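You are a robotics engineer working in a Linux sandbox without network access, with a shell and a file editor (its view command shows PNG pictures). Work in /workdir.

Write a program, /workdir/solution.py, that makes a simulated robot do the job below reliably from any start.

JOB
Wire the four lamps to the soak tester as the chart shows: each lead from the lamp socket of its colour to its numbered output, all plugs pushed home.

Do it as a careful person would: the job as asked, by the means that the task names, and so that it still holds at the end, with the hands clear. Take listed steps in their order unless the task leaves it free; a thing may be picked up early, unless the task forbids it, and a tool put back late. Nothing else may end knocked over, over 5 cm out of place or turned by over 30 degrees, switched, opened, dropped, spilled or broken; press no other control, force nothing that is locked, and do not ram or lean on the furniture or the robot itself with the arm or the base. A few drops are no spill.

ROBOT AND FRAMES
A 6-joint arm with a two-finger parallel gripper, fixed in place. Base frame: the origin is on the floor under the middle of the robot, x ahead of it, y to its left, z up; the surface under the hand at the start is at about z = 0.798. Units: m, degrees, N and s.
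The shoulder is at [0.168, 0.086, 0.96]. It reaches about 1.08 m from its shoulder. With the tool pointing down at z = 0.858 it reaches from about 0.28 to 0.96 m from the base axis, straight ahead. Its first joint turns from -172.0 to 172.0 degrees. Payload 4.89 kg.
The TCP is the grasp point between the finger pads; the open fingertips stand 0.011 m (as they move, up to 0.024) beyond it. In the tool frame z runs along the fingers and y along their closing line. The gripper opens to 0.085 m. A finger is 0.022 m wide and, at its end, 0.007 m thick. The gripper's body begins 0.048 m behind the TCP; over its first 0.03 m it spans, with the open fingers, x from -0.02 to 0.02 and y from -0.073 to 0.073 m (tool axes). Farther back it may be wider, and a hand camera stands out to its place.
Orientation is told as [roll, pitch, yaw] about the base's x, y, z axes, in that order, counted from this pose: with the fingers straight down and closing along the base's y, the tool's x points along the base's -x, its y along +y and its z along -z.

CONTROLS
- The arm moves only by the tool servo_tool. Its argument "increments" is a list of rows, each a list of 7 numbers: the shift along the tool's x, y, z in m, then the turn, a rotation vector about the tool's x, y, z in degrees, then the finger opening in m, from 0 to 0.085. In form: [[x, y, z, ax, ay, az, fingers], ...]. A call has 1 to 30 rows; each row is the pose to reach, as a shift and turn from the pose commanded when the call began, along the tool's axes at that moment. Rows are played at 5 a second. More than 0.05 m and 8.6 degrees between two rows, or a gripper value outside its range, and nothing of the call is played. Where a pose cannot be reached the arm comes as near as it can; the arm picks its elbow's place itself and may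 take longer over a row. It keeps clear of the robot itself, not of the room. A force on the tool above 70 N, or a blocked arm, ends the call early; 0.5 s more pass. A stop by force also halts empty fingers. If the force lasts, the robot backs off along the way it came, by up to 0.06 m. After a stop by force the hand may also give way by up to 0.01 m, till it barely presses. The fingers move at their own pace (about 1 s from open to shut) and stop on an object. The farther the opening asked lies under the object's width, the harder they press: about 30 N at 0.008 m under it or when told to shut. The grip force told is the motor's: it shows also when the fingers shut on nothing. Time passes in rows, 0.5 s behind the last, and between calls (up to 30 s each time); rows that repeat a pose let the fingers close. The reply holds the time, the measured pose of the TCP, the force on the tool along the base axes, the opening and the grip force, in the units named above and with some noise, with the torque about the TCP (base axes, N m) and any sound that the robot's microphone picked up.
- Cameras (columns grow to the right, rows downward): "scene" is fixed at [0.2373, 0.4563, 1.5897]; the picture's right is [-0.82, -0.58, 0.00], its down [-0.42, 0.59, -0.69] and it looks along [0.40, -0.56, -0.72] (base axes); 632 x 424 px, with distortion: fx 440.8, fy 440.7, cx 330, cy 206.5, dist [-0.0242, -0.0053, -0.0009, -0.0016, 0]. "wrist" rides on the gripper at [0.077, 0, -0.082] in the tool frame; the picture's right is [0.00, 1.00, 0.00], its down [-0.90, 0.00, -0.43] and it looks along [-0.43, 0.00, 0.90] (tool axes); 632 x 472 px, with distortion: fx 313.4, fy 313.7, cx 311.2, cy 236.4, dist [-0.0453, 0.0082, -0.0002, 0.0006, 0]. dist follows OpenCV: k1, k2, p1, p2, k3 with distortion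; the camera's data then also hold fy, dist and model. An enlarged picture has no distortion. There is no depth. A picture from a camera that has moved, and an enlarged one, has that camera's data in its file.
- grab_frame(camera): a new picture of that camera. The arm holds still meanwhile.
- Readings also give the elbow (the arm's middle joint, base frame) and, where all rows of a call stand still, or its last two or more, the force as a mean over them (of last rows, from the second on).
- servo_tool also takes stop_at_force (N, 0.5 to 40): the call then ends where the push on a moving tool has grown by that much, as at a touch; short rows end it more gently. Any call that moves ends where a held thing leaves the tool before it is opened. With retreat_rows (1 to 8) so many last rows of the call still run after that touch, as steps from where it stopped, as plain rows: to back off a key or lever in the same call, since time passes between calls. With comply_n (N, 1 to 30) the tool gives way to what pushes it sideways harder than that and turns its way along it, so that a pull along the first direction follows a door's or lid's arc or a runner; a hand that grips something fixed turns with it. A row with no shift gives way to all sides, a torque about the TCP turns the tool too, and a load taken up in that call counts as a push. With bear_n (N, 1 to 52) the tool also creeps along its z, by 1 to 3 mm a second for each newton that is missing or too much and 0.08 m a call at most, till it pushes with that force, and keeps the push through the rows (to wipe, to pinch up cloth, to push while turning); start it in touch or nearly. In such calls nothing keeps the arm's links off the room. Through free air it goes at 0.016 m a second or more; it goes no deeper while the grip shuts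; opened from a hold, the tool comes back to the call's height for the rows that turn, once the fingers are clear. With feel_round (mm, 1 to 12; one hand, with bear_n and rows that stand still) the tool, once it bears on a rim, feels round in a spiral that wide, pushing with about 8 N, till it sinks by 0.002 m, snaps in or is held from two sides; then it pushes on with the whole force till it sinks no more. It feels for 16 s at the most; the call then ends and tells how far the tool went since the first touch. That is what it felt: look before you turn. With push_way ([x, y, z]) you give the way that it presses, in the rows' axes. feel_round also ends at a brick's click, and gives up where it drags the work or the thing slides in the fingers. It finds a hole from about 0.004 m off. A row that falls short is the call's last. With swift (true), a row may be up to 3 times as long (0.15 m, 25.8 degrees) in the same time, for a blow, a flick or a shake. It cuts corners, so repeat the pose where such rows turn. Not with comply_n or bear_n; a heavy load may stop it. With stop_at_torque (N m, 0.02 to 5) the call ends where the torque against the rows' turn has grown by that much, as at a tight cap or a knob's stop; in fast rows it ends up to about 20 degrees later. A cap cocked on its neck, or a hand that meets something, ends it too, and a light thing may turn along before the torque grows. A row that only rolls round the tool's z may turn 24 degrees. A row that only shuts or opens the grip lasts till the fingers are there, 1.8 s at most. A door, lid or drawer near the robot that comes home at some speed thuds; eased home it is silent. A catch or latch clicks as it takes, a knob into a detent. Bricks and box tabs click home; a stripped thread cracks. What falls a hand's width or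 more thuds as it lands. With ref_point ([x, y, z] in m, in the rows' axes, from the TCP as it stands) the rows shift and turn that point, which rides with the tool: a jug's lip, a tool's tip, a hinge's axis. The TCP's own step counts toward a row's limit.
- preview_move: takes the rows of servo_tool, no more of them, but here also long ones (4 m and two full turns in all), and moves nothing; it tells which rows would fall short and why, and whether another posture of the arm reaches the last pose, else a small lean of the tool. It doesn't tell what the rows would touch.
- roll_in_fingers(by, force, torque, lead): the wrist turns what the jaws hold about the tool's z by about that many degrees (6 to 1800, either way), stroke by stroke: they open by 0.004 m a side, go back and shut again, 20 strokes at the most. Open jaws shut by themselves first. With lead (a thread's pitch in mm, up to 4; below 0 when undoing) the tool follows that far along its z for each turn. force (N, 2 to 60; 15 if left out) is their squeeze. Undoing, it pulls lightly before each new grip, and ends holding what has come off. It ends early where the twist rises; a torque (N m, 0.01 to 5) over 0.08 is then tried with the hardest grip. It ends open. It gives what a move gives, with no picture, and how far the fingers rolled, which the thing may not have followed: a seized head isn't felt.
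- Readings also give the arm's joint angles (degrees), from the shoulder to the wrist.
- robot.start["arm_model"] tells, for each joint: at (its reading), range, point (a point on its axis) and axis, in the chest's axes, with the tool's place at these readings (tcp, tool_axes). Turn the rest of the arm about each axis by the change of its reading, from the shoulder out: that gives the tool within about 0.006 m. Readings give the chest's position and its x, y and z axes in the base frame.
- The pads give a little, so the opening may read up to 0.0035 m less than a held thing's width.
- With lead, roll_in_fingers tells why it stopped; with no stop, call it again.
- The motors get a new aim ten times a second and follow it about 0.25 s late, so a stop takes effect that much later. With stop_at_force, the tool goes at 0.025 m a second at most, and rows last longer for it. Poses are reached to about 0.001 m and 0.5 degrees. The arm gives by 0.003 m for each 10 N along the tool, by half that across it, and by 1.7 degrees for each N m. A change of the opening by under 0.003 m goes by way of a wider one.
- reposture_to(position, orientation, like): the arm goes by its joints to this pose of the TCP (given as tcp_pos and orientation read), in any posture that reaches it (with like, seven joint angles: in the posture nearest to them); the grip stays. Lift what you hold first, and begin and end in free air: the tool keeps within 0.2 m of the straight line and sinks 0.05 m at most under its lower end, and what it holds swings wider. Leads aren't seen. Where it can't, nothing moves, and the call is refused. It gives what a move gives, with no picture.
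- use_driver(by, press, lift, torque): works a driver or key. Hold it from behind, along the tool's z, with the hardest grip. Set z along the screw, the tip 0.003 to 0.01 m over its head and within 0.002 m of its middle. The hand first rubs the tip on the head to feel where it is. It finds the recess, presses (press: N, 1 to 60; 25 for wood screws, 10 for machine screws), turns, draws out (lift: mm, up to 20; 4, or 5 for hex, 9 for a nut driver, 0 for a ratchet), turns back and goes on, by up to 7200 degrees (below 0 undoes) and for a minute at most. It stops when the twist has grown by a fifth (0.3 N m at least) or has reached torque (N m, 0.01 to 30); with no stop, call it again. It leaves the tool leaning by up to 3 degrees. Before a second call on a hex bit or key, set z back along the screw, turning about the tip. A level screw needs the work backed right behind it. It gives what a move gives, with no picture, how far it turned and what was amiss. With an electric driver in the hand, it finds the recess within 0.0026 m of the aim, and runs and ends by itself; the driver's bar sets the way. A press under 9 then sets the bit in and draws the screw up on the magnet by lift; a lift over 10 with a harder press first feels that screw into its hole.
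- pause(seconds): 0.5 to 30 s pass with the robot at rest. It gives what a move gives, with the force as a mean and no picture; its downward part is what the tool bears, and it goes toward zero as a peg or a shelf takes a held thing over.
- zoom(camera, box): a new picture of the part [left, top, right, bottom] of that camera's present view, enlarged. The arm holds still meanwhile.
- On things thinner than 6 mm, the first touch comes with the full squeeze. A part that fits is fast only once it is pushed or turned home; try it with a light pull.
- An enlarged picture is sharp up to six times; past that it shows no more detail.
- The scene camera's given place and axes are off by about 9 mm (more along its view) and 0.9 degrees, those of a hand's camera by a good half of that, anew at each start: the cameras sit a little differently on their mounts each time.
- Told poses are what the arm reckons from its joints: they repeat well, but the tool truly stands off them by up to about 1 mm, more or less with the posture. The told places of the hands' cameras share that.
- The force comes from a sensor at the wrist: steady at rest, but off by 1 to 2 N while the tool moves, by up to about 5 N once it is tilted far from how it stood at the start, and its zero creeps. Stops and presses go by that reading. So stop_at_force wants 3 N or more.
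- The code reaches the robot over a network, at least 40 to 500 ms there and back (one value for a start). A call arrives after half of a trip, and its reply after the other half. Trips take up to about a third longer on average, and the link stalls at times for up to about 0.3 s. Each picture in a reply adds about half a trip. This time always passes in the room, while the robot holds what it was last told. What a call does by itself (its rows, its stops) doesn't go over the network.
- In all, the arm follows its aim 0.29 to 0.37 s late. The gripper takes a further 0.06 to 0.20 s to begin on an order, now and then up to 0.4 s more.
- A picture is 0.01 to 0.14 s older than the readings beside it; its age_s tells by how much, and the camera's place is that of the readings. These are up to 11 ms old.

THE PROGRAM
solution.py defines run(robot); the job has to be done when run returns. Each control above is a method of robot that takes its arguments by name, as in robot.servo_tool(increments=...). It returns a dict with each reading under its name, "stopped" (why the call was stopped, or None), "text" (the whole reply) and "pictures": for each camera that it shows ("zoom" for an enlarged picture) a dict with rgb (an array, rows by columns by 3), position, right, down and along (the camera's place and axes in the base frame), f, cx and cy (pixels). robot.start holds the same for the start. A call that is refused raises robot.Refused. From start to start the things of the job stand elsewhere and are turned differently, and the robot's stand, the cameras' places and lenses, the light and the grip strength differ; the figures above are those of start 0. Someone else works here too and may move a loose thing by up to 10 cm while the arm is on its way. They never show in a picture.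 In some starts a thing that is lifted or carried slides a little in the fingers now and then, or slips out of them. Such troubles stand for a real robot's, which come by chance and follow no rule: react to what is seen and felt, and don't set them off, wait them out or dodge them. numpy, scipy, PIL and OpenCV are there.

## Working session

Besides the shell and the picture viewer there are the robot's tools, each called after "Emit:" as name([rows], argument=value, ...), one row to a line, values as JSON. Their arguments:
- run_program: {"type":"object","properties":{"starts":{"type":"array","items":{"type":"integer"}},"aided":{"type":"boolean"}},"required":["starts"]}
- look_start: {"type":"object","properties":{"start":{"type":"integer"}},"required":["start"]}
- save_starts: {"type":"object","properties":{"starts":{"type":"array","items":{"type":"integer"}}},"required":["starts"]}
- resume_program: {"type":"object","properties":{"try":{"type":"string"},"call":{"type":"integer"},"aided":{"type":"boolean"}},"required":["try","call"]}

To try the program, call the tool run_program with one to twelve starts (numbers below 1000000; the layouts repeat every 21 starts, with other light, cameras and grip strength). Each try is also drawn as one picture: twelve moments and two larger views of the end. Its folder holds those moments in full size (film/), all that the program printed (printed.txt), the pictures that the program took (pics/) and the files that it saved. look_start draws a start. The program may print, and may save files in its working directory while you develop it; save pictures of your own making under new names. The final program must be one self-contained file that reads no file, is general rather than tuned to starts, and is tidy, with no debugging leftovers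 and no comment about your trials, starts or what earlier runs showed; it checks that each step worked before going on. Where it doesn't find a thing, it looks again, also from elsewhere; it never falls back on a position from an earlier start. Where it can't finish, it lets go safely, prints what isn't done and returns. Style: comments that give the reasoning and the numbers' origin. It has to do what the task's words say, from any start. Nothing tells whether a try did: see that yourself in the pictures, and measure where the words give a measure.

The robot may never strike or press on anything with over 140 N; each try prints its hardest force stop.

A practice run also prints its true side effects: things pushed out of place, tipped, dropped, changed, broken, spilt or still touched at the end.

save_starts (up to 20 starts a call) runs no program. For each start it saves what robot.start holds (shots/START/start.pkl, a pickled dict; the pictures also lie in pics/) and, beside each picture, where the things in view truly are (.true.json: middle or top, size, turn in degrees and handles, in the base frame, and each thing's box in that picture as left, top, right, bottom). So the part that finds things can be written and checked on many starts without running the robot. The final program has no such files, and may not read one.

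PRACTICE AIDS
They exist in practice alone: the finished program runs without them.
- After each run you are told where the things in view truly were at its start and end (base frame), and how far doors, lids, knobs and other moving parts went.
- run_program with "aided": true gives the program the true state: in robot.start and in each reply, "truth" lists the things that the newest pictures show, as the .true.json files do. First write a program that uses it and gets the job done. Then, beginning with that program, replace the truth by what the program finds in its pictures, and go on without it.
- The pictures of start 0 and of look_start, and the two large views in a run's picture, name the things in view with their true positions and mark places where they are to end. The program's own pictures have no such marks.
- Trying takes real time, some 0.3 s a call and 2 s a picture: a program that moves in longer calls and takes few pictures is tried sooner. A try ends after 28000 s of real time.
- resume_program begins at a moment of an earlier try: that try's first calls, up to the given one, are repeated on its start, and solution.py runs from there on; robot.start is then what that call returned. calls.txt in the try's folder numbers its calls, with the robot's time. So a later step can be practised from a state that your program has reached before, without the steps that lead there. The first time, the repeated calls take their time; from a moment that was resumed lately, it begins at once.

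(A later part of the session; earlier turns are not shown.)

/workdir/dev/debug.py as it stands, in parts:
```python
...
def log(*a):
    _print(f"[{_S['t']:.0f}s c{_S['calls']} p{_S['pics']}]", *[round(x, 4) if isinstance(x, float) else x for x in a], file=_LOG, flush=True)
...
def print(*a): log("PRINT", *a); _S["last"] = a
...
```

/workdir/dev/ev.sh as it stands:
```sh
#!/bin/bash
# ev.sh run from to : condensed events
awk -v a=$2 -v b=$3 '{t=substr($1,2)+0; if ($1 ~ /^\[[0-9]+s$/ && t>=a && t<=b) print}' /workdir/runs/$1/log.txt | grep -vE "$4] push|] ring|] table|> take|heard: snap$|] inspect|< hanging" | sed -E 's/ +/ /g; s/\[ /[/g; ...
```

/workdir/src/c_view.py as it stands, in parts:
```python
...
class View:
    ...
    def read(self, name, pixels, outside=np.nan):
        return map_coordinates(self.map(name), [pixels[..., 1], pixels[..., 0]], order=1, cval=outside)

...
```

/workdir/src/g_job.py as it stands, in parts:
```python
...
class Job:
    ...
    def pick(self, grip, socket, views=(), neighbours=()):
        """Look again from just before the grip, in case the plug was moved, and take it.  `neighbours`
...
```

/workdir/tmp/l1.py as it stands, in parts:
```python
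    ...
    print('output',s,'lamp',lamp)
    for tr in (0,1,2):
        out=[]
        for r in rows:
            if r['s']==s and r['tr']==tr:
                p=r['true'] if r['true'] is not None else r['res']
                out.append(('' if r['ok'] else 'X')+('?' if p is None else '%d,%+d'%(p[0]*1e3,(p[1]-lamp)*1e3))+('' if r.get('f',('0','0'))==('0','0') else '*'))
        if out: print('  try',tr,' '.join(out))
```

Emit:
run_program(starts=[3,6,8,12,14,15,17,19,21,22,30,34], aided=true)

```text
start 3: the program ran to its end; ended at 1035 s after 606 calls; force stops 0; side effects: none; picture: runs/028_start3/film.png
truly, at the start (base frame, m): orange test lead middle [0.499, 0.125, 0.743]; orange plug middle [0.352, 0.119, 0.747], turned -88.0 degrees; orange plug middle [0.645, 0.129, 0.747], turned -88.0 degrees; blue test lead middle [0.509, -0.45, 0.743]; blue plug middle [0.362, -0.452, 0.747], turned -89.0 degrees; blue plug middle [0.656, -0.447, 0.747], turned -89.0 degrees; orange test lead middle [0.517, 0.182, 0.743]; orange plug middle [0.374, 0.192, 0.747], turned -93.0 degrees; orange plug middle [0.661, 0.175, 0.747], turned -93.0 degrees; blue test lead middle [0.507, -0.501, 0.743]; blue plug middle [0.363, -0.5, 0.747], turned -90.0 degrees; blue plug middle [0.651, -0.5, 0.747], turned -90.0 degrees; orange test lead middle [0.567, 0.256, 0.743]; orange plug middle [0.43, 0.307, 0.747], turned -109.0 degrees; orange plug middle [0.706, 0.214, 0.747], turned -101.0 degrees; blue test lead middle [0.487, -0.549, 0.743]
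truly, at the end (base frame, m): orange test lead middle [0.577, -0.038, 0.852]; orange plug middle [0.625, -0.07, 0.813], turned -154.0 degrees; orange plug middle [0.545, 0.05, 0.808], turned 119.0 degrees; blue test lead middle [0.572, -0.317, 0.858]; blue plug middle [0.625, -0.31, 0.813], turned -170.0 degrees; blue plug middle [0.545, -0.25, 0.808], turned 98.0 degrees; orange test lead middle [0.577, -0.377, 0.85]; orange plug middle [0.625, -0.37, 0.813], turned 180.0 degrees; orange plug middle [0.546, -0.31, 0.809], turned 129.0 degrees; blue test lead middle [0.596, -0.329, 0.874]; blue plug middle [0.545, -0.37, 0.808], turned -118.0 degrees; blue plug middle [0.625, -0.25, 0.813], turned 29.0 degrees; orange test lead middle [0.596, -0.067, 0.876]; orange plug middle [0.625, -0.01, 0.813], turned -170.0 degrees; orange plug middle [0.545, -0.07, 0.808], turned 106.0 degrees; blue test lead middle [0.583, -0.198, 0.854]
All eight leads are plugged in as the chart shows.

start 6: the program ran to its end; ended at 1085 s after 684 calls; force stops 0; side effects: none; picture: runs/028_start6/film.png
truly, at the start (base frame, m): orange test lead middle [0.665, 0.234, 0.743]; orange plug middle [0.518, 0.23, 0.747], turned -89.0 degrees; orange plug middle [0.812, 0.237, 0.747], turned -89.0 degrees; blue test lead middle [0.676, -0.365, 0.743]; blue plug middle [0.53, -0.365, 0.747], turned -90.0 degrees; blue plug middle [0.823, -0.363, 0.747], turned -90.0 degrees; orange test lead middle [0.757, 0.269, 0.743]; orange plug middle [0.617, 0.3, 0.747], turned -102.0 degrees; orange plug middle [0.897, 0.238, 0.747], turned -103.0 degrees; blue test lead middle [0.692, -0.401, 0.743]; blue plug middle [0.548, -0.403, 0.747], turned -89.0 degrees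; blue plug middle [0.836, -0.397, 0.747], turned -89.0 degrees; orange test lead middle [0.662, 0.312, 0.743]; orange plug middle [0.516, 0.319, 0.747], turned -93.0 degrees; orange plug middle [0.809, 0.303, 0.747], turned -93.0 degrees; blue test lead middle [0.742, -0.466, 0.743]
truly, at the end (base frame, m): orange test lead middle [0.729, -0.278, 0.846]; orange plug middle [0.775, -0.27, 0.813], turned -166.0 degrees; orange plug middle [0.695, -0.21, 0.808], turned 124.0 degrees; blue test lead middle [0.722, -0.218, 0.857]; blue plug middle [0.775, -0.21, 0.813], turned -172.0 degrees; blue plug middle [0.695, -0.15, 0.808], turned 100.0 degrees; orange test lead middle [0.73, -0.083, 0.88]; orange plug middle [0.775, -0.03, 0.813], turned 155.0 degrees; orange plug middle [0.695, -0.09, 0.808], turned 114.0 degrees; blue test lead middle [0.747, -0.232, 0.874]; blue plug middle [0.695, -0.27, 0.808], turned -115.0 degrees; blue plug middle [0.775, -0.151, 0.814], turned 33.0 degrees; orange test lead middle [0.725, 0.063, 0.85]; orange plug middle [0.775, 0.03, 0.813], turned -161.0 degrees; orange plug middle [0.695, 0.15, 0.808], turned 96.0 degrees; blue test lead middle [0.732, -0.098, 0.855]
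All eight leads are plugged in as the chart shows.

start 8: the program ran to its end; ended at 935 s after 611 calls; force stops 0; side effects: none; picture: runs/028_start8/film.png
truly, at the start (base frame, m): orange test lead middle [0.641, 0.111, 0.743]; orange plug middle [0.494, 0.104, 0.747], turned -88.0 degrees; orange plug middle [0.787, 0.117, 0.747], turned -89.0 degrees; blue test lead middle [0.679, -0.491, 0.743]; blue plug middle [0.533, -0.499, 0.747], turned -87.0 degrees; blue plug middle [0.826, -0.483, 0.747], turned -87.0 degrees; orange test lead middle [0.564, 0.113, 0.745]; orange plug middle [0.422, 0.13, 0.747], turned -93.0 degrees; orange plug middle [0.698, 0.066, 0.747], turned -114.0 degrees; blue test lead middle [0.604, -0.547, 0.743]; blue plug middle [0.463, -0.551, 0.747], turned -77.0 degrees; blue plug middle [0.736, -0.595, 0.747], turned -121.0 degrees; orange test lead middle [0.658, 0.204, 0.743]; orange plug middle [0.516, 0.17, 0.747], turned -82.0 degrees; orange plug middle [0.8, 0.243, 0.747], turned -76.0 degrees; blue test lead middle [0.538, -0.589, 0.743]
truly, at the end (base frame, m): orange test lead middle [0.64, -0.239, 0.878]; orange plug middle [0.675, -0.18, 0.813], turned -172.0 degrees; orange plug middle [0.595, -0.24, 0.808], turned 118.0 degrees; blue test lead middle [0.655, -0.381, 0.87]; blue plug middle [0.675, -0.3, 0.813], turned -157.0 degrees; blue plug middle [0.595, -0.42, 0.808], turned 118.0 degrees; orange test lead middle [0.629, -0.427, 0.843]; orange plug middle [0.675, -0.42, 0.813], turned -125.0 degrees; orange plug middle [0.595, -0.36, 0.808], turned 83.0 degrees; blue test lead middle [0.627, -0.368, 0.855]; blue plug middle [0.675, -0.36, 0.813], turned -160.0 degrees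; blue plug middle [0.596, -0.3, 0.809], turned 99.0 degrees; orange test lead middle [0.631, -0.085, 0.85]; orange plug middle [0.675, -0.12, 0.813], turned -143.0 degrees; orange plug middle [0.596, 0.0, 0.809], turned 132.0 degrees; blue test lead middle [0.636, -0.247, 0.846]
All eight leads are plugged in as the chart shows.

start 12: the program ran to its end; ended at 986 s after 632 calls; force stops 0; side effects: none; picture: runs/028_start12/film.png
truly, at the start (base frame, m): orange test lead middle [0.634, 0.15, 0.743]; orange plug middle [0.489, 0.126, 0.747], turned -81.0 degrees; orange plug middle [0.779, 0.173, 0.747], turned -81.0 degrees; blue test lead middle [0.654, -0.458, 0.743]; blue plug middle [0.509, -0.444, 0.747], turned -100.0 degrees; blue plug middle [0.8, -0.465, 0.747], turned -95.0 degrees; orange test lead middle [0.53, 0.163, 0.743]; orange plug middle [0.387, 0.147, 0.747], turned -83.0 degrees; orange plug middle [0.673, 0.181, 0.747], turned -83.0 degrees; blue test lead middle [0.534, -0.486, 0.743]; blue plug middle [0.392, -0.467, 0.748], turned -99.0 degrees; blue plug middle [0.677, -0.503, 0.748], turned -97.0 degrees; orange test lead middle [0.537, 0.228, 0.743]; orange plug middle [0.391, 0.217, 0.747], turned -86.0 degrees; orange plug middle [0.684, 0.237, 0.747], turned -86.0 degrees; blue test lead middle [0.613, -0.534, 0.743]
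truly, at the end (base frame, m): orange test lead middle [0.628, -0.378, 0.846]; orange plug middle [0.675, -0.37, 0.813], turned -162.0 degrees; orange plug middle [0.595, -0.31, 0.808], turned 118.0 degrees; blue test lead middle [0.622, -0.317, 0.856]; blue plug middle [0.675, -0.31, 0.813], turned -172.0 degrees; blue plug middle [0.594, -0.25, 0.809], turned 105.0 degrees; orange test lead middle [0.64, -0.187, 0.877]; orange plug middle [0.675, -0.13, 0.813], turned -172.0 degrees; orange plug middle [0.595, -0.19, 0.808], turned 116.0 degrees; blue test lead middle [0.647, -0.329, 0.871]; blue plug middle [0.675, -0.249, 0.813], turned -169.0 degrees; blue plug middle [0.595, -0.37, 0.808], turned 89.0 degrees; orange test lead middle [0.625, -0.036, 0.847]; orange plug middle [0.675, -0.07, 0.814], turned -160.0 degrees; orange plug middle [0.595, 0.05, 0.808], turned 103.0 degrees; blue test lead middle [0.634, -0.197, 0.853]
All eight leads are plugged in as the chart shows.

start 14: the program ran to its end; ended at 933 s after 610 calls; force stops 0; side effects: none; picture: runs/028_start14/film.png
truly, at the start (base frame, m): orange test lead middle [0.582, 0.193, 0.743]; orange plug middle [0.436, 0.179, 0.747], turned -85.0 degrees; orange plug middle [0.728, 0.206, 0.747], turned -85.0 degrees; blue test lead middle [0.514, -0.396, 0.743]; blue plug middle [0.368, -0.396, 0.747], turned -90.0 degrees; blue plug middle [0.661, -0.395, 0.747], turned -90.0 degrees; orange test lead middle [0.596, 0.254, 0.743]; orange plug middle [0.454, 0.232, 0.747], turned -81.0 degrees; orange plug middle [0.738, 0.277, 0.747], turned -81.0 degrees; blue test lead middle [0.503, -0.448, 0.743]; blue plug middle [0.36, -0.443, 0.747], turned -92.0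 degrees; blue plug middle [0.647, -0.451, 0.747], turned -92.0 degrees; orange test lead middle [0.501, 0.291, 0.743]; orange plug middle [0.354, 0.291, 0.747], turned -90.0 degrees; orange plug middle [0.647, 0.291, 0.747], turned -90.0 degrees; blue test lead middle [0.624, -0.525, 0.743]
truly, at the end (base frame, m): orange test lead middle [0.58, -0.328, 0.845]; orange plug middle [0.625, -0.32, 0.813], turned -162.0 degrees; orange plug middle [0.546, -0.26, 0.809], turned 115.0 degrees; blue test lead middle [0.598, -0.28, 0.874]; blue plug middle [0.625, -0.199, 0.813], turned -173.0 degrees; blue plug middle [0.546, -0.32, 0.809], turned 97.0 degrees; orange test lead middle [0.59, -0.136, 0.877]; orange plug middle [0.625, -0.079, 0.814], turned -178.0 degrees; orange plug middle [0.545, -0.14, 0.808], turned 114.0 degrees; blue test lead middle [0.582, -0.268, 0.856]; blue plug middle [0.625, -0.26, 0.813], turned -159.0 degrees; blue plug middle [0.546, -0.2, 0.809], turned 115.0 degrees; orange test lead middle [0.577, 0.014, 0.851]; orange plug middle [0.625, -0.02, 0.813], turned -143.0 degrees; orange plug middle [0.545, 0.1, 0.808], turned 101.0 degrees; blue test lead middle [0.604, 0.045, 0.875]
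All eight leads are plugged in as the chart shows.

start 15: the program ran to its end; ended at 787 s after 519 calls; force stops 0; side effects: none; picture: runs/028_start15/film.png
truly, at the start (base frame, m): orange test lead middle [0.629, 0.075, 0.743]; orange plug middle [0.482, 0.079, 0.747], turned -92.0 degrees; orange plug middle [0.775, 0.069, 0.747], turned -92.0 degrees; blue test lead middle [0.703, -0.534, 0.743]; blue plug middle [0.56, -0.501, 0.747], turned -103.0 degrees; blue plug middle [0.846, -0.566, 0.747], turned -103.0 degrees; orange test lead middle [0.71, 0.119, 0.743]; orange plug middle [0.566, 0.11, 0.747], turned -86.0 degrees; orange plug middle [0.853, 0.129, 0.747], turned -86.0 degrees; blue test lead middle [0.586, -0.541, 0.743]; blue plug middle [0.442, -0.534, 0.747], turned -92.0 degrees; blue plug middle [0.729, -0.545, 0.747], turned -92.0 degrees; orange test lead middle [0.646, 0.222, 0.745]; orange plug middle [0.511, 0.165, 0.747], turned -66.0 degrees; orange plug middle [0.783, 0.275, 0.747], turned -74.0 degrees; blue test lead middle [0.589, -0.586, 0.743]
truly, at the end (base frame, m): orange test lead middle [0.678, -0.09, 0.85]; orange plug middle [0.725, -0.12, 0.813], turned -143.0 degrees; orange plug middle [0.645, 0.0, 0.808], turned 116.0 degrees; blue test lead middle [0.678, -0.249, 0.856]; blue plug middle [0.725, -0.24, 0.814], turned -156.0 degrees; blue plug middle [0.644, -0.18, 0.809], turned 74.0 degrees; orange test lead middle [0.677, -0.426, 0.849]; orange plug middle [0.725, -0.42, 0.813], turned -179.0 degrees; orange plug middle [0.646, -0.36, 0.809], turned 118.0 degrees; blue test lead middle [0.7, -0.38, 0.871]; blue plug middle [0.725, -0.3, 0.814], turned -158.0 degrees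; blue plug middle [0.645, -0.42, 0.808], turned 88.0 degrees; orange test lead middle [0.702, -0.236, 0.866]; orange plug middle [0.725, -0.18, 0.813], turned -177.0 degrees; orange plug middle [0.645, -0.24, 0.808], turned 172.0 degrees; blue test lead middle [0.684, -0.366, 0.861]
All eight leads are plugged in as the chart shows.

start 17: the program ran to its end; ended at 1041 s after 570 calls; force stops 0; side effects: none; picture: runs/028_start17/film.png
truly, at the start (base frame, m): orange test lead middle [0.631, 0.233, 0.743]; orange plug middle [0.485, 0.229, 0.747], turned -89.0 degrees; orange plug middle [0.778, 0.236, 0.747], turned -89.0 degrees; blue test lead middle [0.671, -0.338, 0.743]; blue plug middle [0.526, -0.358, 0.747], turned -82.0 degrees; blue plug middle [0.817, -0.317, 0.747], turned -82.0 degrees; orange test lead middle [0.625, 0.273, 0.743]; orange plug middle [0.481, 0.276, 0.747], turned -91.0 degrees; orange plug middle [0.768, 0.273, 0.747], turned -91.0 degrees; blue test lead middle [0.604, -0.392, 0.743]; blue plug middle [0.461, -0.404, 0.747], turned -85.0 degrees; blue plug middle [0.747, -0.377, 0.747], turned -85.0 degrees; orange test lead middle [0.582, 0.33, 0.743]; orange plug middle [0.436, 0.318, 0.747], turned -86.0 degrees; orange plug middle [0.728, 0.34, 0.747], turned -86.0 degrees; blue test lead middle [0.582, -0.444, 0.743]
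truly, at the end (base frame, m): orange test lead middle [0.699, -0.084, 0.871]; orange plug middle [0.725, -0.03, 0.813], turned 164.0 degrees; orange plug middle [0.645, -0.09, 0.808], turned 170.0 degrees; blue test lead middle [0.703, -0.231, 0.872]; blue plug middle [0.725, -0.15, 0.813], turned -159.0 degrees; blue plug middle [0.645, -0.27, 0.808], turned 98.0 degrees; orange test lead middle [0.684, -0.275, 0.849]; orange plug middle [0.725, -0.27, 0.813], turned -160.0 degrees; orange plug middle [0.645, -0.21, 0.808], turned 144.0 degrees; blue test lead middle [0.679, -0.216, 0.859]; blue plug middle [0.725, -0.21, 0.813], turned -158.0 degrees; blue plug middle [0.645, -0.15, 0.808], turned 112.0 degrees; orange test lead middle [0.676, 0.063, 0.848]; orange plug middle [0.725, 0.03, 0.813], turned -158.0 degrees; orange plug middle [0.645, 0.15, 0.808], turned 107.0 degrees; blue test lead middle [0.686, -0.095, 0.856]
All eight leads are plugged in as the chart shows.

start 19: the program ran to its end; ended at 880 s after 505 calls; force stops 0; side effects: none; picture: runs/028_start19/film.png
truly, at the start (base frame, m): orange test lead middle [0.623, 0.086, 0.744]; orange plug middle [0.476, 0.074, 0.747], turned -86.0 degrees; orange plug middle [0.768, 0.107, 0.748], turned -77.0 degrees; blue test lead middle [0.624, -0.505, 0.743]; blue plug middle [0.478, -0.502, 0.747], turned -91.0 degrees; blue plug middle [0.771, -0.507, 0.747], turned -91.0 degrees; orange test lead middle [0.699, 0.102, 0.743]; orange plug middle [0.564, 0.151, 0.747], turned -109.0 degrees; orange plug middle [0.835, 0.055, 0.747], turned -108.0 degrees; blue test lead middle [0.7, -0.541, 0.743]; blue plug middle [0.557, -0.552, 0.747], turned -85.0 degrees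; blue plug middle [0.843, -0.528, 0.747], turned -85.0 degrees; orange test lead middle [0.634, 0.19, 0.743]; orange plug middle [0.488, 0.187, 0.747], turned -89.0 degrees; orange plug middle [0.781, 0.192, 0.747], turned -89.0 degrees; blue test lead middle [0.674, -0.589, 0.743]
truly, at the end (base frame, m): orange test lead middle [0.682, -0.426, 0.844]; orange plug middle [0.725, -0.42, 0.813], turned -163.0 degrees; orange plug middle [0.645, -0.36, 0.808], turned 143.0 degrees; blue test lead middle [0.7, -0.381, 0.872]; blue plug middle [0.725, -0.3, 0.813], turned -159.0 degrees; blue plug middle [0.645, -0.42, 0.808], turned 84.0 degrees; orange test lead middle [0.693, -0.239, 0.876]; orange plug middle [0.725, -0.18, 0.813], turned -150.0 degrees; orange plug middle [0.645, -0.24, 0.808], turned 81.0 degrees; blue test lead middle [0.675, -0.367, 0.86]; blue plug middle [0.645, -0.3, 0.808], turned -105.0 degrees; blue plug middle [0.725, -0.36, 0.813], turned 37.0 degrees; orange test lead middle [0.678, -0.086, 0.85]; orange plug middle [0.725, -0.12, 0.813], turned -142.0 degrees; orange plug middle [0.645, 0.0, 0.808], turned 112.0 degrees; blue test lead middle [0.677, -0.247, 0.849]
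All eight leads are plugged in as the chart shows.

start 21: the program ran to its end; ended at 1858 s after 1191 calls; force stops 0; side effects: none; picture: runs/028_start21/film.png
truly, at the start (base frame, m): orange test lead middle [0.624, 0.036, 0.743]; orange plug middle [0.477, 0.023, 0.747], turned -79.0 degrees; orange plug middle [0.77, 0.027, 0.747], turned -95.0 degrees; blue test lead middle [0.605, -0.558, 0.743]; blue plug middle [0.458, -0.551, 0.747], turned -93.0 degrees; blue plug middle [0.751, -0.565, 0.747], turned -95.0 degrees; orange test lead middle [0.532, 0.064, 0.743]; orange plug middle [0.388, 0.059, 0.747], turned -87.0 degrees; orange plug middle [0.676, 0.066, 0.747], turned -89.0 degrees; blue test lead middle [0.663, -0.628, 0.743]; blue plug middle [0.52, -0.61, 0.747], turned -97.0 degrees; blue plug middle [0.806, -0.644, 0.747], turned -95.0 degrees; orange test lead middle [0.54, 0.122, 0.743]; orange plug middle [0.394, 0.115, 0.747], turned -88.0 degrees; orange plug middle [0.687, 0.127, 0.747], turned -88.0 degrees; blue test lead middle [0.571, -0.627, 0.745]
truly, at the end (base frame, m): orange test lead middle [0.631, -0.478, 0.841]; orange plug middle [0.675, -0.47, 0.813], turned -160.0 degrees; orange plug middle [0.595, -0.41, 0.808], turned 129.0 degrees; blue test lead middle [0.631, -0.419, 0.853]; blue plug middle [0.675, -0.41, 0.813], turned -156.0 degrees; blue plug middle [0.595, -0.35, 0.808], turned 117.0 degrees; orange test lead middle [0.697, -0.604, 0.766]; orange plug middle [0.599, -0.598, 0.748], turned 25.0 degrees; blue test lead middle [0.631, -0.299, 0.848]; blue plug middle [0.595, -0.23, 0.808], turned -108.0 degrees; blue plug middle [0.675, -0.29, 0.813], turned 32.0 degrees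; orange test lead middle [0.626, -0.136, 0.851]; orange plug middle [0.675, -0.17, 0.813], turned -142.0 degrees; orange plug middle [0.595, -0.05, 0.809], turned 111.0 degrees; blue test lead middle [0.752, -0.573, 0.748]; blue plug middle [0.654, -0.558, 0.748], turned -76.0 degrees
Not done: lamp D, blue lead, to output 6.

start 22: the program ran to its end; ended at 830 s after 550 calls; force stops 0; side effects: none; picture: runs/028_start22/film.png
truly, at the start (base frame, m): orange test lead middle [0.6, 0.188, 0.743]; orange plug middle [0.453, 0.196, 0.747], turned -93.0 degrees; orange plug middle [0.746, 0.179, 0.747], turned -93.0 degrees; blue test lead middle [0.58, -0.406, 0.743]; blue plug middle [0.434, -0.402, 0.747], turned -91.0 degrees; blue plug middle [0.727, -0.408, 0.747], turned -91.0 degrees; orange test lead middle [0.716, 0.26, 0.743]; orange plug middle [0.573, 0.251, 0.747], turned -88.0 degrees; orange plug middle [0.859, 0.271, 0.747], turned -87.0 degrees; blue test lead middle [0.713, -0.445, 0.743]; blue plug middle [0.57, -0.443, 0.748], turned -93.0 degrees; blue plug middle [0.857, -0.436, 0.748], turned -84.0 degrees; orange test lead middle [0.624, 0.305, 0.744]; orange plug middle [0.49, 0.365, 0.747], turned -114.0 degrees; orange plug middle [0.755, 0.238, 0.748], turned -118.0 degrees; blue test lead middle [0.637, -0.472, 0.743]
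truly, at the end (base frame, m): orange test lead middle [0.683, -0.328, 0.848]; orange plug middle [0.725, -0.32, 0.813], turned -142.0 degrees; orange plug middle [0.645, -0.26, 0.808], turned 117.0 degrees; blue test lead middle [0.676, -0.149, 0.845]; blue plug middle [0.725, -0.14, 0.813], turned -177.0 degrees; blue plug middle [0.645, -0.08, 0.808], turned 99.0 degrees; orange test lead middle [0.704, -0.138, 0.868]; orange plug middle [0.725, -0.08, 0.813], turned -151.0 degrees; orange plug middle [0.645, -0.14, 0.808], turned 175.0 degrees; blue test lead middle [0.679, -0.267, 0.86]; blue plug middle [0.646, -0.2, 0.809], turned -86.0 degrees; blue plug middle [0.725, -0.26, 0.813], turned 25.0 degrees; orange test lead middle [0.678, 0.014, 0.851]; orange plug middle [0.725, -0.02, 0.813], turned -140.0 degrees; orange plug middle [0.645, 0.1, 0.808], turned 109.0 degrees; blue test lead middle [0.699, -0.276, 0.878]
All eight leads are plugged in as the chart shows.

start 30: the program ran to its end; ended at 1080 s after 697 calls; force stops 0; side effects: none; picture: runs/028_start30/film.png
truly, at the start (base frame, m): orange test lead middle [0.558, -0.279, 0.743]; orange plug middle [0.455, -0.175, 0.747], turned -136.0 degrees; orange plug middle [0.66, -0.385, 0.747], turned -136.0 degrees; blue test lead middle [0.133, -0.709, 0.743]; blue plug middle [0.026, -0.609, 0.747], turned -133.0 degrees; blue plug middle [0.241, -0.809, 0.747], turned -133.0 degrees; orange test lead middle [0.589, -0.254, 0.743]; orange plug middle [0.491, -0.149, 0.747], turned -137.0 degrees; orange plug middle [0.689, -0.358, 0.747], turned -137.0 degrees; blue test lead middle [0.179, -0.797, 0.743]; blue plug middle [0.082, -0.69, 0.747], turned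 -137.0 degrees; blue plug middle [0.277, -0.902, 0.747], turned -137.0 degrees; orange test lead middle [0.708, -0.315, 0.743]; orange plug middle [0.613, -0.202, 0.747], turned -140.0 degrees; orange plug middle [0.801, -0.428, 0.747], turned -140.0 degrees; blue test lead middle [0.105, -0.795, 0.743]
truly, at the end (base frame, m): orange test lead middle [0.248, -0.713, 0.844]; orange plug middle [0.287, -0.739, 0.813], turned 152.0 degrees; orange plug middle [0.272, -0.641, 0.809], turned 68.0 degrees; blue test lead middle [0.294, -0.673, 0.849]; blue plug middle [0.329, -0.697, 0.813], turned 167.0 degrees; blue plug middle [0.315, -0.598, 0.808], turned 76.0 degrees; orange test lead middle [0.386, -0.578, 0.878]; orange plug middle [0.456, -0.569, 0.813], turned 115.0 degrees; orange plug middle [0.357, -0.555, 0.808], turned 66.0 degrees; blue test lead middle [0.293, -0.7, 0.858]; blue plug middle [0.371, -0.654, 0.813], turned 144.0 degrees; blue plug middle [0.231, -0.683, 0.809], turned 61.0 degrees; orange test lead middle [0.481, -0.503, 0.877]; orange plug middle [0.541, -0.484, 0.813], turned 154.0 degrees; orange plug middle [0.442, -0.47, 0.808], turned 57.0 degrees; blue test lead middle [0.375, -0.583, 0.849]
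All eight leads are plugged in as the chart shows.

start 34: the program ran to its end; ended at 1118 s after 561 calls; force stops 0; side effects: none; picture: runs/028_start34/film.png
truly, at the start (base frame, m): orange test lead middle [0.329, 0.455, 0.743]; orange plug middle [0.22, 0.357, 0.747], turned -48.0 degrees; blue test lead middle [0.755, 0.043, 0.743]; blue plug middle [0.657, -0.066, 0.747], turned -42.0 degrees; blue plug middle [0.853, 0.152, 0.747], turned -42.0 degrees; orange test lead middle [0.301, 0.487, 0.743]; orange plug middle [0.199, 0.386, 0.747], turned -45.0 degrees; orange plug middle [0.402, 0.589, 0.747], turned -45.0 degrees; blue test lead middle [0.795, 0.027, 0.743]; blue plug middle [0.696, -0.077, 0.747], turned -43.0 degrees; blue plug middle [0.892, 0.133, 0.747], turned -43.0 degrees; orange test lead middle [0.303, 0.59, 0.743]; orange plug middle [0.215, 0.473, 0.747], turned -37.0 degrees; orange plug middle [0.393, 0.706, 0.747], turned -37.0 degrees; blue test lead middle [0.9, 0.071, 0.743]; blue plug middle [0.806, -0.042, 0.747], turned -40.0 degrees
truly, at the end (base frame, m): orange test lead middle [0.747, 0.142, 0.848]; orange plug middle [0.774, 0.181, 0.813], turned -116.0 degrees; orange plug middle [0.675, 0.166, 0.808], turned 166.0 degrees; blue test lead middle [0.707, 0.187, 0.857]; blue plug middle [0.732, 0.223, 0.813], turned -101.0 degrees; blue plug middle [0.633, 0.209, 0.808], turned 155.0 degrees; orange test lead middle [0.619, 0.283, 0.877]; orange plug middle [0.604, 0.35, 0.813], turned -131.0 degrees; orange plug middle [0.59, 0.251, 0.808], turned 157.0 degrees; blue test lead middle [0.731, 0.195, 0.869]; blue plug middle [0.689, 0.265, 0.813], turned -103.0 degrees; blue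 plug middle [0.718, 0.124, 0.808], turned 153.0 degrees; orange test lead middle [0.503, 0.382, 0.852]; orange plug middle [0.562, 0.393, 0.813], turned -117.0 degrees; orange plug middle [0.42, 0.421, 0.808], turned 158.0 degrees; blue test lead middle [0.622, 0.272, 0.854]
All eight leads are plugged in as the chart shows.
```

```bash
cd /workdir; rm -rf tmp/src_v5; cp -r src tmp/src_v5; cat > dev/sum.sh <<'EOF'
#!/bin/bash
for d in /workdir/runs/$1_*; do echo "== ${d##*/}"; grep -E "PRINT|REACH|STOP|recentre|verdict|heard:.*(pop|thud)|> (press_home|unplug|set_down|lay_out|move_by_cord|fetch_from_lamps)" $d/log.txt | awk '/cannot be gripped/{printf "%s relay%s ", $1, $6; skip=2; nl=1; next} skip>0 && /unplug|heard: pop/{skip--; next} /verdict 0 set\(\) set\(\) set\(\)|All eight/{next} {if(nl) print ""; nl=0; print} END{if(nl) print ""}' | sed -E 's/: the force on the tool changed.*//; s/ +/ /g' | cut -c1-170; done
EOF
chmod +x dev/sum.sh; dev/sum.sh 028
python3 - <<'EOF'
s=open('/workdir/tmp/l1.py').read()
s=s.replace("        m=re.search(r'> lay (\\d+) (\\d+)',l)\n","        m=re.search(r'VARIANT (\\S+)',l)\n        if m: var=m[1]\n        if m and cur is not None and cur.get('var') is None: cur['var']=var\n        m=re.search(r'> lay (\\d+) (\\d+)',l)\n")
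s=s.replace("    for tr in (0,1,2):\n","    for tr,va in [(t,v) for t in (0,1,2) for v in sorted({str(r.get('var')) for r in rows})]:\n").replace("r['tr']==tr:","r['tr']==tr and str(r.get('var'))==va:").replace("print('  try',tr,","print('  try',tr,va,")
open('/workdir/tmp/l1.py','w').write(s)
EOF
python3 tmp/l1.py 028
```

```text
== 028_start12
[71s relay8: [207s relay7: [344s relay6: [565s relay4: [704s relay3: 
== 028_start14
[69s relay8: 
[163s c108 p19] STOP stopped in row 7
[290s relay6: [510s relay4: [737s relay2: 
[897s c570 p87] recentre [ 1.239 -1.397 0.216] [-0.076 0.151 0.056]
== 028_start15
[72s relay8: 
[431s c283 p50] STOP stopped in row 7
[460s c294 p51] recentre [-0.361 -1.629 -0.915] [-0.288 0.099 -0.331]
[608s c397 p69] STOP stopped in row 6
[723s c462 p79] recentre [ 0.177 0.7 -1.639] [ 0.135 0.468 -0.259]
== 028_start17
[458s c249 p43] PRINT Output 4: the plug sits badly in the fingers.
[460s c250 p43] > lay_out
[485s c257 p43] STOP stopped in row 9
[579s c307 p51] recentre [ 0.734 -0.713 1.87 ] [-0.23 0.182 0.147]
[657s relay3: 
[800s c425 p69] recentre [ 0.154 1.097 -1.499] [-0.194 0.34 -0.071]
[825s relay2: 
== 028_start19
[90s relay8: 
== 028_start21
[79s relay8: [323s relay6: [384s relay6: [445s relay6: [501s relay6: [557s relay6: [622s relay6: 
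[883s c506 p75] STOP stopped in row 6
[883s c506 p75] PRINT Output 3: the fingers landed on something.
[905s c521 p78] STOP stopped in row 6
[988s relay2: 
[1058s c609 p90] STOP stopped in row 7
[1067s c615 p90] recentre [ 1.733 0.879 -0.935] [0.076 0.117 0.522]
[1204s relay6: 
[1229s c722 p110] SOUND heard: pop, pop
[1250s c729 p111] recentre [ 1.461 -0.06 -1.801] [0.444 0.411 0.422]
[1250s c730 p112] PRINT Output 6: the plug has slipped.
[1251s c731 p112] > lay_out
[1271s c737 p112] STOP stopped in row 4
[1294s c758 p118] verdict 2 {11, 4} set() set()
[1310s c771 p122] > move_by_cord blue [[ 0.595 -0.62 0.74 ] [ 0.596 -0.74 0.74 ] [0.593 0.1 0.74 ] [0.593 0.22 0.74 ]]
[1361s c807 p134] PRINT Output 6: no loose blue lead can be had.
[1366s c811 p134] > fetch_from_lamps 13
[1372s c817 p136] > move_by_cord blue [[ 0.484 -0.14 0.807] [ 0.485 -0.38 0.807]]
[1412s c848 p146] > move_by_cord blue [[ 0.595 -0.62 0.74 ] [ 0.596 -0.74 0.74 ] [0.593 0.1 0.74 ] [0.593 0.22 0.74 ]]
[1463s c884 p158] PRINT Output 6: no loose blue lead can be had.
[1468s c888 p158] > fetch_from_lamps 13
[1475s c894 p160] > move_by_cord blue [[ 0.484 -0.14 0.807] [ 0.485 -0.38 0.807]]
[1514s c925 p170] > move_by_cord blue [[ 0.595 -0.62 0.74 ] [ 0.596 -0.74 0.74 ] [0.593 0.1 0.74 ] [0.593 0.22 0.74 ]]
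[1565s c961 p182] PRINT Output 6: no loose blue lead can be had.
[1570s c965 p182] > fetch_from_lamps 13
[1576s c971 p184] > move_by_cord blue [[ 0.484 -0.14 0.807] [ 0.485 -0.38 0.807]]
[1610s c995 p192] PRINT Output 6: there is no room for the fingers at the blue plug.
[1615s c999 p192] > fetch_from_lamps 13
[1622s c1005 p194] > move_by_cord blue [[ 0.484 -0.14 0.807] [ 0.485 -0.38 0.807]]
[1662s c1036 p204] > move_by_cord blue [[ 0.595 -0.62 0.74 ] [ 0.596 -0.74 0.74 ] [0.593 0.1 0.74 ] [0.593 0.22 0.74 ]]
[1712s c1072 p216] PRINT Output 6: no loose blue lead can be had.
[1735s c1094 p222] > fetch_from_lamps 13
[1741s c1100 p224] > move_by_cord blue [[ 0.484 -0.14 0.807] [ 0.485 -0.38 0.807]]
[1782s c1131 p234] > move_by_cord blue [[ 0.595 -0.62 0.74 ] [ 0.596 -0.74 0.74 ] [0.593 0.1 0.74 ] [0.593 0.22 0.74 ]]
[1832s c1167 p246] PRINT Output 6: no loose blue lead can be had.
[1858s c1191 p252] PRINT Not done: lamp C, orange lead, to output 4.
[1858s c1191 p252] PRINT Not done: lamp D, blue lead, to output 6.
== 028_start22
[324s relay5: 
[499s c327 p54] PRINT Output 3: the orange plug is not where it was.
[646s relay2: 
== 028_start3
[78s relay8: [227s relay7: [573s relay4: 
[679s c392 p61] STOP stopped in row 7
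[817s relay2: 
[991s c566 p85] recentre [ 1.095 -0.65 -1.428] [-0.076 0.219 -0.043]
== 028_start30
[69s relay8: [287s relay6: [427s relay5: [566s relay4: [617s relay4: [755s relay3: [895s relay2: 
== 028_start34
[90s relay8: [587s relay4: [766s relay3: 
[1065s c523 p79] STOP stopped in row 6
== 028_start6
[74s relay8: [212s relay7: [535s relay4: [593s relay4: [742s relay3: [887s relay2: 
== 028_start8
[70s relay8: [205s relay7: 
[469s c301 p47] STOP stopped in row 7
[496s c312 p48] recentre [ 2.193 0.647 -0.026] [0.007 0.25 0.337]
[510s relay4: [740s relay2: 
[898s c570 p85] recentre [-1.322 -0.56 -1.145] [-0.152 0.095 0.401]
output 15 lamp -0.18
  try 0 -104 X? X? X? X-81,-30 X? -91,-33 X? X? X?
  try 0 -124 -80,-26 X? X?
  try 1 -104 -112,-3 -118,+0 -119,-3
  try 1 -124 -118,-7 -120,-4 -119,-4 -120,-8 -123,-5 -118,-3 -114,-5
output 14 lamp -0.18
  try 0 -104 X? 171,-77 -117,+15 X? X?
  try 0 -124 -110,-7 -128,-12 -112,-5 -115,-4 -116,-13 -113,-3 X?
  try 1 -104 -120,-23
  try 1 -124 -130,-8 -133,-10 -126,+1
output 13 lamp -0.06
  try 0 -104 X-104,-54 -128,+12 ? -123,+5 X-105,-52 -114,+9
  try 0 -124 X-109,-51 -103,+28 -112,-2 X-107,+56 -113,+32 -104,+1 -117,+4
  try 1 -104 -128,+8 -132,+1
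  try 1 -124 X-116,+56 -137,-31
  try 2 -104 X-119,+57
output 12 lamp -0.06
  try 0 -104 -134,+0 -132,+1 -131,+2 X? -138,-10 -137,-10
  try 0 -124 -120,+30 -106,+1 -138,-9 -114,-15 X-100,-64 -107,+0
  try 1 -124 -147,-9 -144,+0
output 11 lamp 0.06
  try 0 -104 X-100,-53 X-102,-52 ? -122,+3 X? X-101,-49
  try 0 -124 -121,+6 -121,-9 -71,+56 X-125,-60 X-132,-62 X-111,-52
  try 1 -104 -126,-2 -114,+4 -126,+1 X-120,-59
  try 1 -124 -125,+0 -107,-8 X-124,-54 -128,-1
  try 2 -124 -135,+20 -133,+23
output 10 lamp 0.06
  try 0 -104 X-94,-68 -116,-1 -111,+9 -111,-18 X? X-94,-66
  try 0 -124 -125,-23 X-92,-67 -125,-9 X-88,-63 -97,+3
  try 1 -104 -137,-1 -132,-3 -110,-5 -124,-1 -135,-4
  try 1 -124 -133,-5
output 9 lamp 0.18
  try 0 -104 X? -76,+31 -87,+32 X? X? X-35,+39 -106,-20 X? X?
  try 0 -124 -61,+0 X? X-105,-56
  try 1 -104 -129,-28 -125,+1 -121,-8 -118,+21 -126,-13
  try 1 -124 -106,+19 -133,-1 -126,-2
output 8 lamp 0.18
  try 0 -104 -121,+2 -126,+3 -126,+0 -123,+5 -130,+34 -85,-167 -122,+18
  try 0 -124 -118,+9 -121,+2 -124,+42 -115,-14 -109,-7
```

```bash
cd /workdir; cat > tmp/l2.py <<'EOF'
import re,glob,sys,numpy as np
rows=[]
for d in sorted(sum([glob.glob(f'runs/{r}_*') for r in sys.argv[1:]],[])):
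    cur=None; pick=None
    for l in open(d+'/log.txt'):
        m=re.search(r' CAL \[(.*?)\]',l)
        if m: yaw=float(m[1].split(',')[3])
        m=re.search(r'> take Grip\(c=\[(.*?)\] pin=\[(.*?)\]',l)
        if m: pick=(np.array(m[1].split(),float),np.array(m[2].split(),float))
        m=re.search(r'> lay (\d+) (\d+)',l)
        if m: cur=dict(d=d[5:],s=int(m[1]),fresh=abs(pick[1][2])<.7,pick=pick,res=None,ok=True,true=None,var='-124',hang=None); rows.append(cur); continue
        if cur is None: continue
        m=re.search(r'VARIANT (.+)',l)
        if m: cur['var']=m[1]
        m=re.search(r'\] laying (\S+) (\S+) \[(.*)\]',l)
        if m: v=np.array(m[3].split(),float); cur['final']=np.degrees(np.arctan2(v[1],v[0]))
        m=re.search(r'< hanging \[(.*)\]',l)
        if m:
            v=np.array(m[1].split(),float)
            if abs(v[2]+.21)>1e-6: cur['hang']=((np.degrees(np.arctan2(v[1],v[0]))-yaw)%360-360,np.hypot(*v[:2])*1e3,v[2]*1e3)
        m=re.search(r'\] top .*?c=\[(.*?)\]',l)
        if m and cur['true'] is None: cur['true']=np.array(m[1].split(),float)
        m=re.search(r'\] side Plug\(c=\[(.*?)\] pin=\[(.*?)\]',l)
        if m and cur['res'] is None: cur['res']=np.array(m[1].split(),float); cur['pin']=np.array(m[2].split(),float)
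        if 'cannot be gripped' in l: cur['ok']=False
        if '> pick' in l or '> unplug' in l: cur=None
if __name__=='__main__':
  for fresh in (True,False):
    for va in sorted({r['var'] for r in rows}):
        R=[r for r in rows if r['fresh']==fresh and r['var']==va]
        H=[r for r in R if r['hang']]
        print('fresh',fresh,va,'n',len(R),'fail',sum(not r['ok'] for r in R),'hang seen',len(H))
        for a,b in ((-400,-180),(-180,-170),(-170,-160),(-160,-150),(-150,-140),(-140,-130),(-130,0)):
            S=[r for r in H if a<=r['hang'][0]<b]
            if S: print('    ',a,b,'n',len(S),'fail',sum(not r['ok'] for r in S),'reach %.0f z %.0f'%tuple(np.mean([r['hang'][1:] for r in S],0)))
        if fresh:
            for name,f in (('+y near',lambda c,p:c[1]>0 and p[0]<0),('+y far',lambda c,p:c[1]>0 and p[0]>0),('-y near',lambda c,p:c[1]<0 and p[0]<0),('-y far',lambda c,p:c[1]<0 and p[0]>0)):
                S=[r for r in R if f(*r['pick'])]
                if S: print('    ',name,len(S),'fail',sum(not r['ok'] for r in S),'hang',np.round(np.median([r['hang'][0] for r in S if r['hang']] or [0])))
EOF
python3 tmp/l2.py 025 028; cat dev/e16.py | head -70
```

```text
fresh True -104 n 54 fail 27 hang seen 51
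     -180 -170 n 1 fail 0 reach 46 z -213
     -170 -160 n 5 fail 2 reach 52 z -211
     -160 -150 n 12 fail 3 reach 56 z -211
     -150 -140 n 14 fail 10 reach 58 z -212
     -140 -130 n 12 fail 5 reach 59 z -212
     -130 0 n 7 fail 6 reach 63 z -208
     +y near 31 fail 21 hang -140.0
     -y near 9 fail 5 hang -141.0
     -y far 14 fail 1 hang -156.0
fresh True -124 n 141 fail 38 hang seen 124
     -400 -180 n 5 fail 2 reach 46 z -211
     -180 -170 n 10 fail 3 reach 50 z -212
     -170 -160 n 17 fail 4 reach 53 z -211
     -160 -150 n 35 fail 10 reach 61 z -211
     -150 -140 n 38 fail 9 reach 63 z -213
     -140 -130 n 17 fail 4 reach 64 z -213
     -130 0 n 2 fail 0 reach 63 z -208
     +y near 65 fail 25 hang -150.0
     +y far 3 fail 0 hang -131.0
     -y near 39 fail 10 hang -148.0
     -y far 34 fail 3 hang -161.0
fresh False -104 n 22 fail 3 hang seen 17
     -180 -170 n 1 fail 0 reach 54 z -212
     -170 -160 n 7 fail 1 reach 46 z -213
     -160 -150 n 5 fail 0 reach 55 z -216
     -150 -140 n 4 fail 0 reach 52 z -220
fresh False -124 n 52 fail 6 hang seen 42
     -400 -180 n 6 fail 0 reach 46 z -217
     -180 -170 n 23 fail 2 reach 52 z -213
     -170 -160 n 12 fail 0 reach 55 z -215
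     -130 0 n 1 fail 0 reach 30 z -204


def scene_zoom(self, point, half=0.16):
    v = View(self.start["pictures"]["scene"]); c = v.project(point); s = min(half * v.scale(point), 210)
    w, h = s * 1.49, s
    x0, y0 = np.clip(c[0] - w, 0, 632 - 2 * w), np.clip(c[1] - h, 0, 424 - 2 * h)
    self.arm.robot.zoom(camera="scene", box=[int(x0), int(y0), int(x0 + 2 * w), int(y0 + 2 * h)])

def stations_for(self, target, hang, socket, final, mode, radii):
    mouth = self.fixture.sockets[socket]
    u = level(target - mouth); h = level(final[:, 2])
    full = -(np.degrees(np.arctan2(np.cross(u, h)[2], u @ h)) % 360)
    down, end = target - 0.002 * UP + (PLUG_HALF + PIN) * UP - hang, mouth + 0.06 * UP
    first = unit(down - target); sweep = turn_of(turn_onto(first, unit(end - target)))
    spin = {"P": (1, 1, 1, 0.5, 0), "S": (0,) * 5, "H": (0.5, 0.5, 0.5, 0.25, 0)}[mode]
    places = [down] + [target + r * turn(sweep * s) @ first for s, r in zip((0.25, 0.5, 0.75), radii)] + [end]
    return [(p, turn(np.cross(UP, u) * lean) @ turn(UP * full * w) @ final) for p, lean, w in zip(places, (32, 32, 30, 25, 0), spin)]

VARS = [(m, x, rad) for m in "PSH" for x in (-0.16, -0.135) for rad in ((0.25, 0.262, 0.265), (0.243, 0.248, 0.25))]
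def trial(self, socket, var, film):
    arm, fx, centre = self.arm, self.fixture, self.held.centre
    mode, x, radii = var
    ly = min(LAMP_Y, key=lambda y: abs(y - SOCKETS[socket, 1])); target = fx.at([x, ly, STRIP_Z])
    final = self.plugging_axes(socket)[0]
    hang = 0.058 * level(target - fx.sockets[socket]) - 0.21 * UP
    st = stations_for(self, target, hang, socket, final, mode, radii)
    if not self.hoist(np.r_[st[0][0][:2], fx.pose[2] + self.CARRY_Z], st):
        log("NOWAY", socket, var); return
    arm.rest(6.0)
    if not self.has_plug(): raise Trouble("slipped")
    h = self.hanging(self.colour(socket), hang)
    log("HANG", mode, h @ fx.r, hang @ fx.r)
    (down, _), *circle = stations_for(self, target, h, socket, final, mode, radii)
    arm.glide([down + 0.02 * UP, down], centre, step=0.012)
    if not self.bench.clear(circle, centre, margin=0.001):
        log("NOTCLEAR", socket, var); return
    mid = fx.at([-0.06, ly, 0.08])
    if film:
        scene_zoom(self, mid); log("film", 0, truth_of(self.colour(socket)))
        for i, s in enumerate(circle):
            arm.move([s], centre, step=0.02); scene_zoom(self, mid); log("film", i + 1, truth_of(self.colour(socket)))
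    else:
        arm.move(circle, centre, step=0.02)
    arm.move([(fx.sockets[socket] + 0.003 * UP, final)], self.held.tip, step=0.015, rest=3)
    scene_zoom(self, mid); log("RESULT", socket, var, ly, truth_of(self.colour(socket)))
    arm.move([(fx.sockets[socket] + 0.10 * UP, final)], self.held.tip, step=0.03)

def work(self):
    self.survey(0)
    k = int(abs(self.start["tcp_pos"][0]) * 1e4)
    self.fetch(12)
    self.colour = lambda s: "blue"
    for i in range(12):
        socket = (12, 11)[(i + k // 12) % 2] if i % 3 else (14, 9, 15, 8)[(i // 3 + k) % 4]
        try: trial(self, socket, VARS[(k + i) % 12], i < 2)
        except Trouble as t: log("TROUBLE", t); break
Job.work = work
```

```bash
cd /workdir; cat > tmp/l3.py <<'EOF'
exec(open('tmp/l2.py').read().split("if __name__")[0])
for fresh in (True,False):
  for va in sorted({r['var'] for r in rows}):
    for name,f in (('near',lambda r:r['pick'][1][0]<0),('far',lambda r:r['pick'][1][0]>0)) if fresh else (('',lambda r:True),):
      for par in (1,0):
        R=[r for r in rows if r['fresh']==fresh and r['var']==va and f(r) and r['s']%2==par]
        if not R: continue
        lamp=lambda r:[.18,.06,-.06,-.18][(r['s']-8)//2]
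        G=[r for r in R if r['ok'] and r['res'] is not None]
        hd=[(np.degrees(np.arctan2(r['pin'][1],r['pin'][0]))%360)-180 for r in G]
        pos=lambda r:r['true'] if r['true'] is not None else r['res']
        F=''.join('?' if pos(r) is None else '+' if pos(r)[1]>lamp(r) else '-' for r in R if not r['ok'])
        q=lambda v:np.round(np.percentile(v,[15,50,85])).astype(int) if len(v) else ''
        print('fresh' if fresh else 're   ',va,name,'odd ' if par else 'even','n',len(R),'fails',''.join(sorted(F)),'pin',q(hd),'x',q([r['res'][0]*1e3 for r in G]),'y',q([(r['res'][1]-lamp(r))*1e3 for r in G]))
EOF
python3 tmp/l3.py 025; echo; python3 tmp/l3.py 028; dev/ev.sh 028_start21 280 630 "held:|> wire|> plug_in|SOUND|PRINT|" 130; python3 -c "import mujoco" 2>&1 | tail -1
```

```text
fresh -124 near odd  n 45 fails -------????????? pin [-48 -45 -42] x [-113 -104  -89] y [-30 -12  -5]
fresh -124 near even n 28 fails ++-???? pin [-31 -19  -4] x [-116 -111 -102] y [-13  -4   4]
fresh -124 far odd  n 4 fails  pin [-44 -40 -39] x [-125 -122 -116] y [-9 -4 16]
fresh -124 far even n 21 fails +? pin [-31 -26 -19] x [-133 -118 -113] y [-6 -1 20]
re    -124  odd  n 18 fails -? pin [-41 -38 -36] x [-130 -120 -108] y [-16 -11  -5]
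re    -124  even n 9 fails  pin [-23 -20 -12] x [-144 -133 -127] y [-11  -6   0]

fresh -104 near odd  n 28 fails +------????????????? pin [-60 -45 -39] x [-124 -106  -86] y [-22   8  31]
fresh -104 near even n 12 fails --???? pin [-28 -18  -9] x [-117 -112 -111] y [-10  -2   5]
fresh -104 far odd  n 1 fails  pin [-44 -44 -44] x [-123 -123 -123] y [6 6 6]
fresh -104 far even n 13 fails ? pin [-31 -27 -17] x [-135 -128 -122] y [-4  3 17]
fresh -124 near odd  n 15 fails -----??? pin [-55 -48 -37] x [-121 -104  -78] y [-12   0  34]
fresh -124 near even n 16 fails ---? pin [-29 -21  -5] x [-126 -114 -108] y [-15  -7  -2]
fresh -124 far odd  n 5 fails + pin [-52 -46 -41] x [-116 -109  -81] y [-4  3 21]
fresh -124 far even n 7 fails  pin [-32 -31 -18] x [-124 -120 -113] y [-6  2 31]
re    -104  odd  n 17 fails +-? pin [-43 -42 -38] x [-129 -124 -116] y [-9  0  5]
re    -104  even n 5 fails  pin [-16 -12 -11] x [-137 -131 -122] y [-13  -4  -3]
re    -124  odd  n 19 fails +-?? pin [-42 -39 -37] x [-134 -123 -118] y [-6 -2 17]
re    -124  even n 6 fails  pin [-26 -19 -16] x [-144 -132 -130] y [-9 -7  1]
[285s c167 p28] laying 0 0 [0.321 -0.556 -0.767]
[318s c185 p31] top []
[323s c188 p32] side (c=[-0.107 -0.003 0.009] pin=[-0.705 0.413 -0.576] s=0.82)
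[328s c192 p32] > unplug 13
[337s c197 p32] closed 0.0147 [0.27 0.36 -0.73]
[339s c198 p32] > lay 13 1
[339s c198 p32] VARIANT -124
[346s c201 p32] laying 0 0 [0.322 -0.558 -0.765]
[379s c219 p35] top []
[384s c222 p36] side (c=[-0.116 -0.003 0.01] pin=[-0.753 0.382 -0.536] s=0.76)
[389s c226 p36] > unplug 13
[398s c231 p36] closed 0.0147 [-0.16 -0.23 -0.5]
[400s c232 p36] > lay 13 2
[400s c232 p36] VARIANT -104
[407s c235 p36] laying 0 0 [0.322 -0.558 -0.765]
[440s c253 p39] top []
[445s c256 p40] side (c=[-0.119 -0.002 0.009] pin=[-0.575 0.276 -0.77] s=0.93)
[450s c260 p40] > unplug 13
[459s c265 p40] closed 0.0147 [-0.08 -0.27 -0.48]
[461s c266 p40] > lay 13 3
[461s c266 p40] VARIANT -124
[468s c269 p40] laying 0 0 [0.321 -0.557 -0.766]
[501s c287 p43] top []
[506s c291 p43] > unplug 13
[515s c296 p43] closed 0.0147 [-0.13 -0.88 -0.16]
[517s c297 p43] > lay 13 4
[517s c297 p43] VARIANT -124
[524s c300 p43] laying 0 0 [0.321 -0.556 -0.767]
[557s c318 p46] top []
[562s c322 p46] > unplug 13
[571s c327 p46] closed 0.0147 [-1.05 -0.15 2.07]
[573s c328 p46] > lay 13 5
[573s c328 p46] VARIANT -104
[580s c331 p46] laying 0 0 [0.321 -0.557 -0.766]
[613s c349 p49] top []
[618s c352 p50] side None
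[620s c355 p51] side None
[622s c358 p52] side None
```

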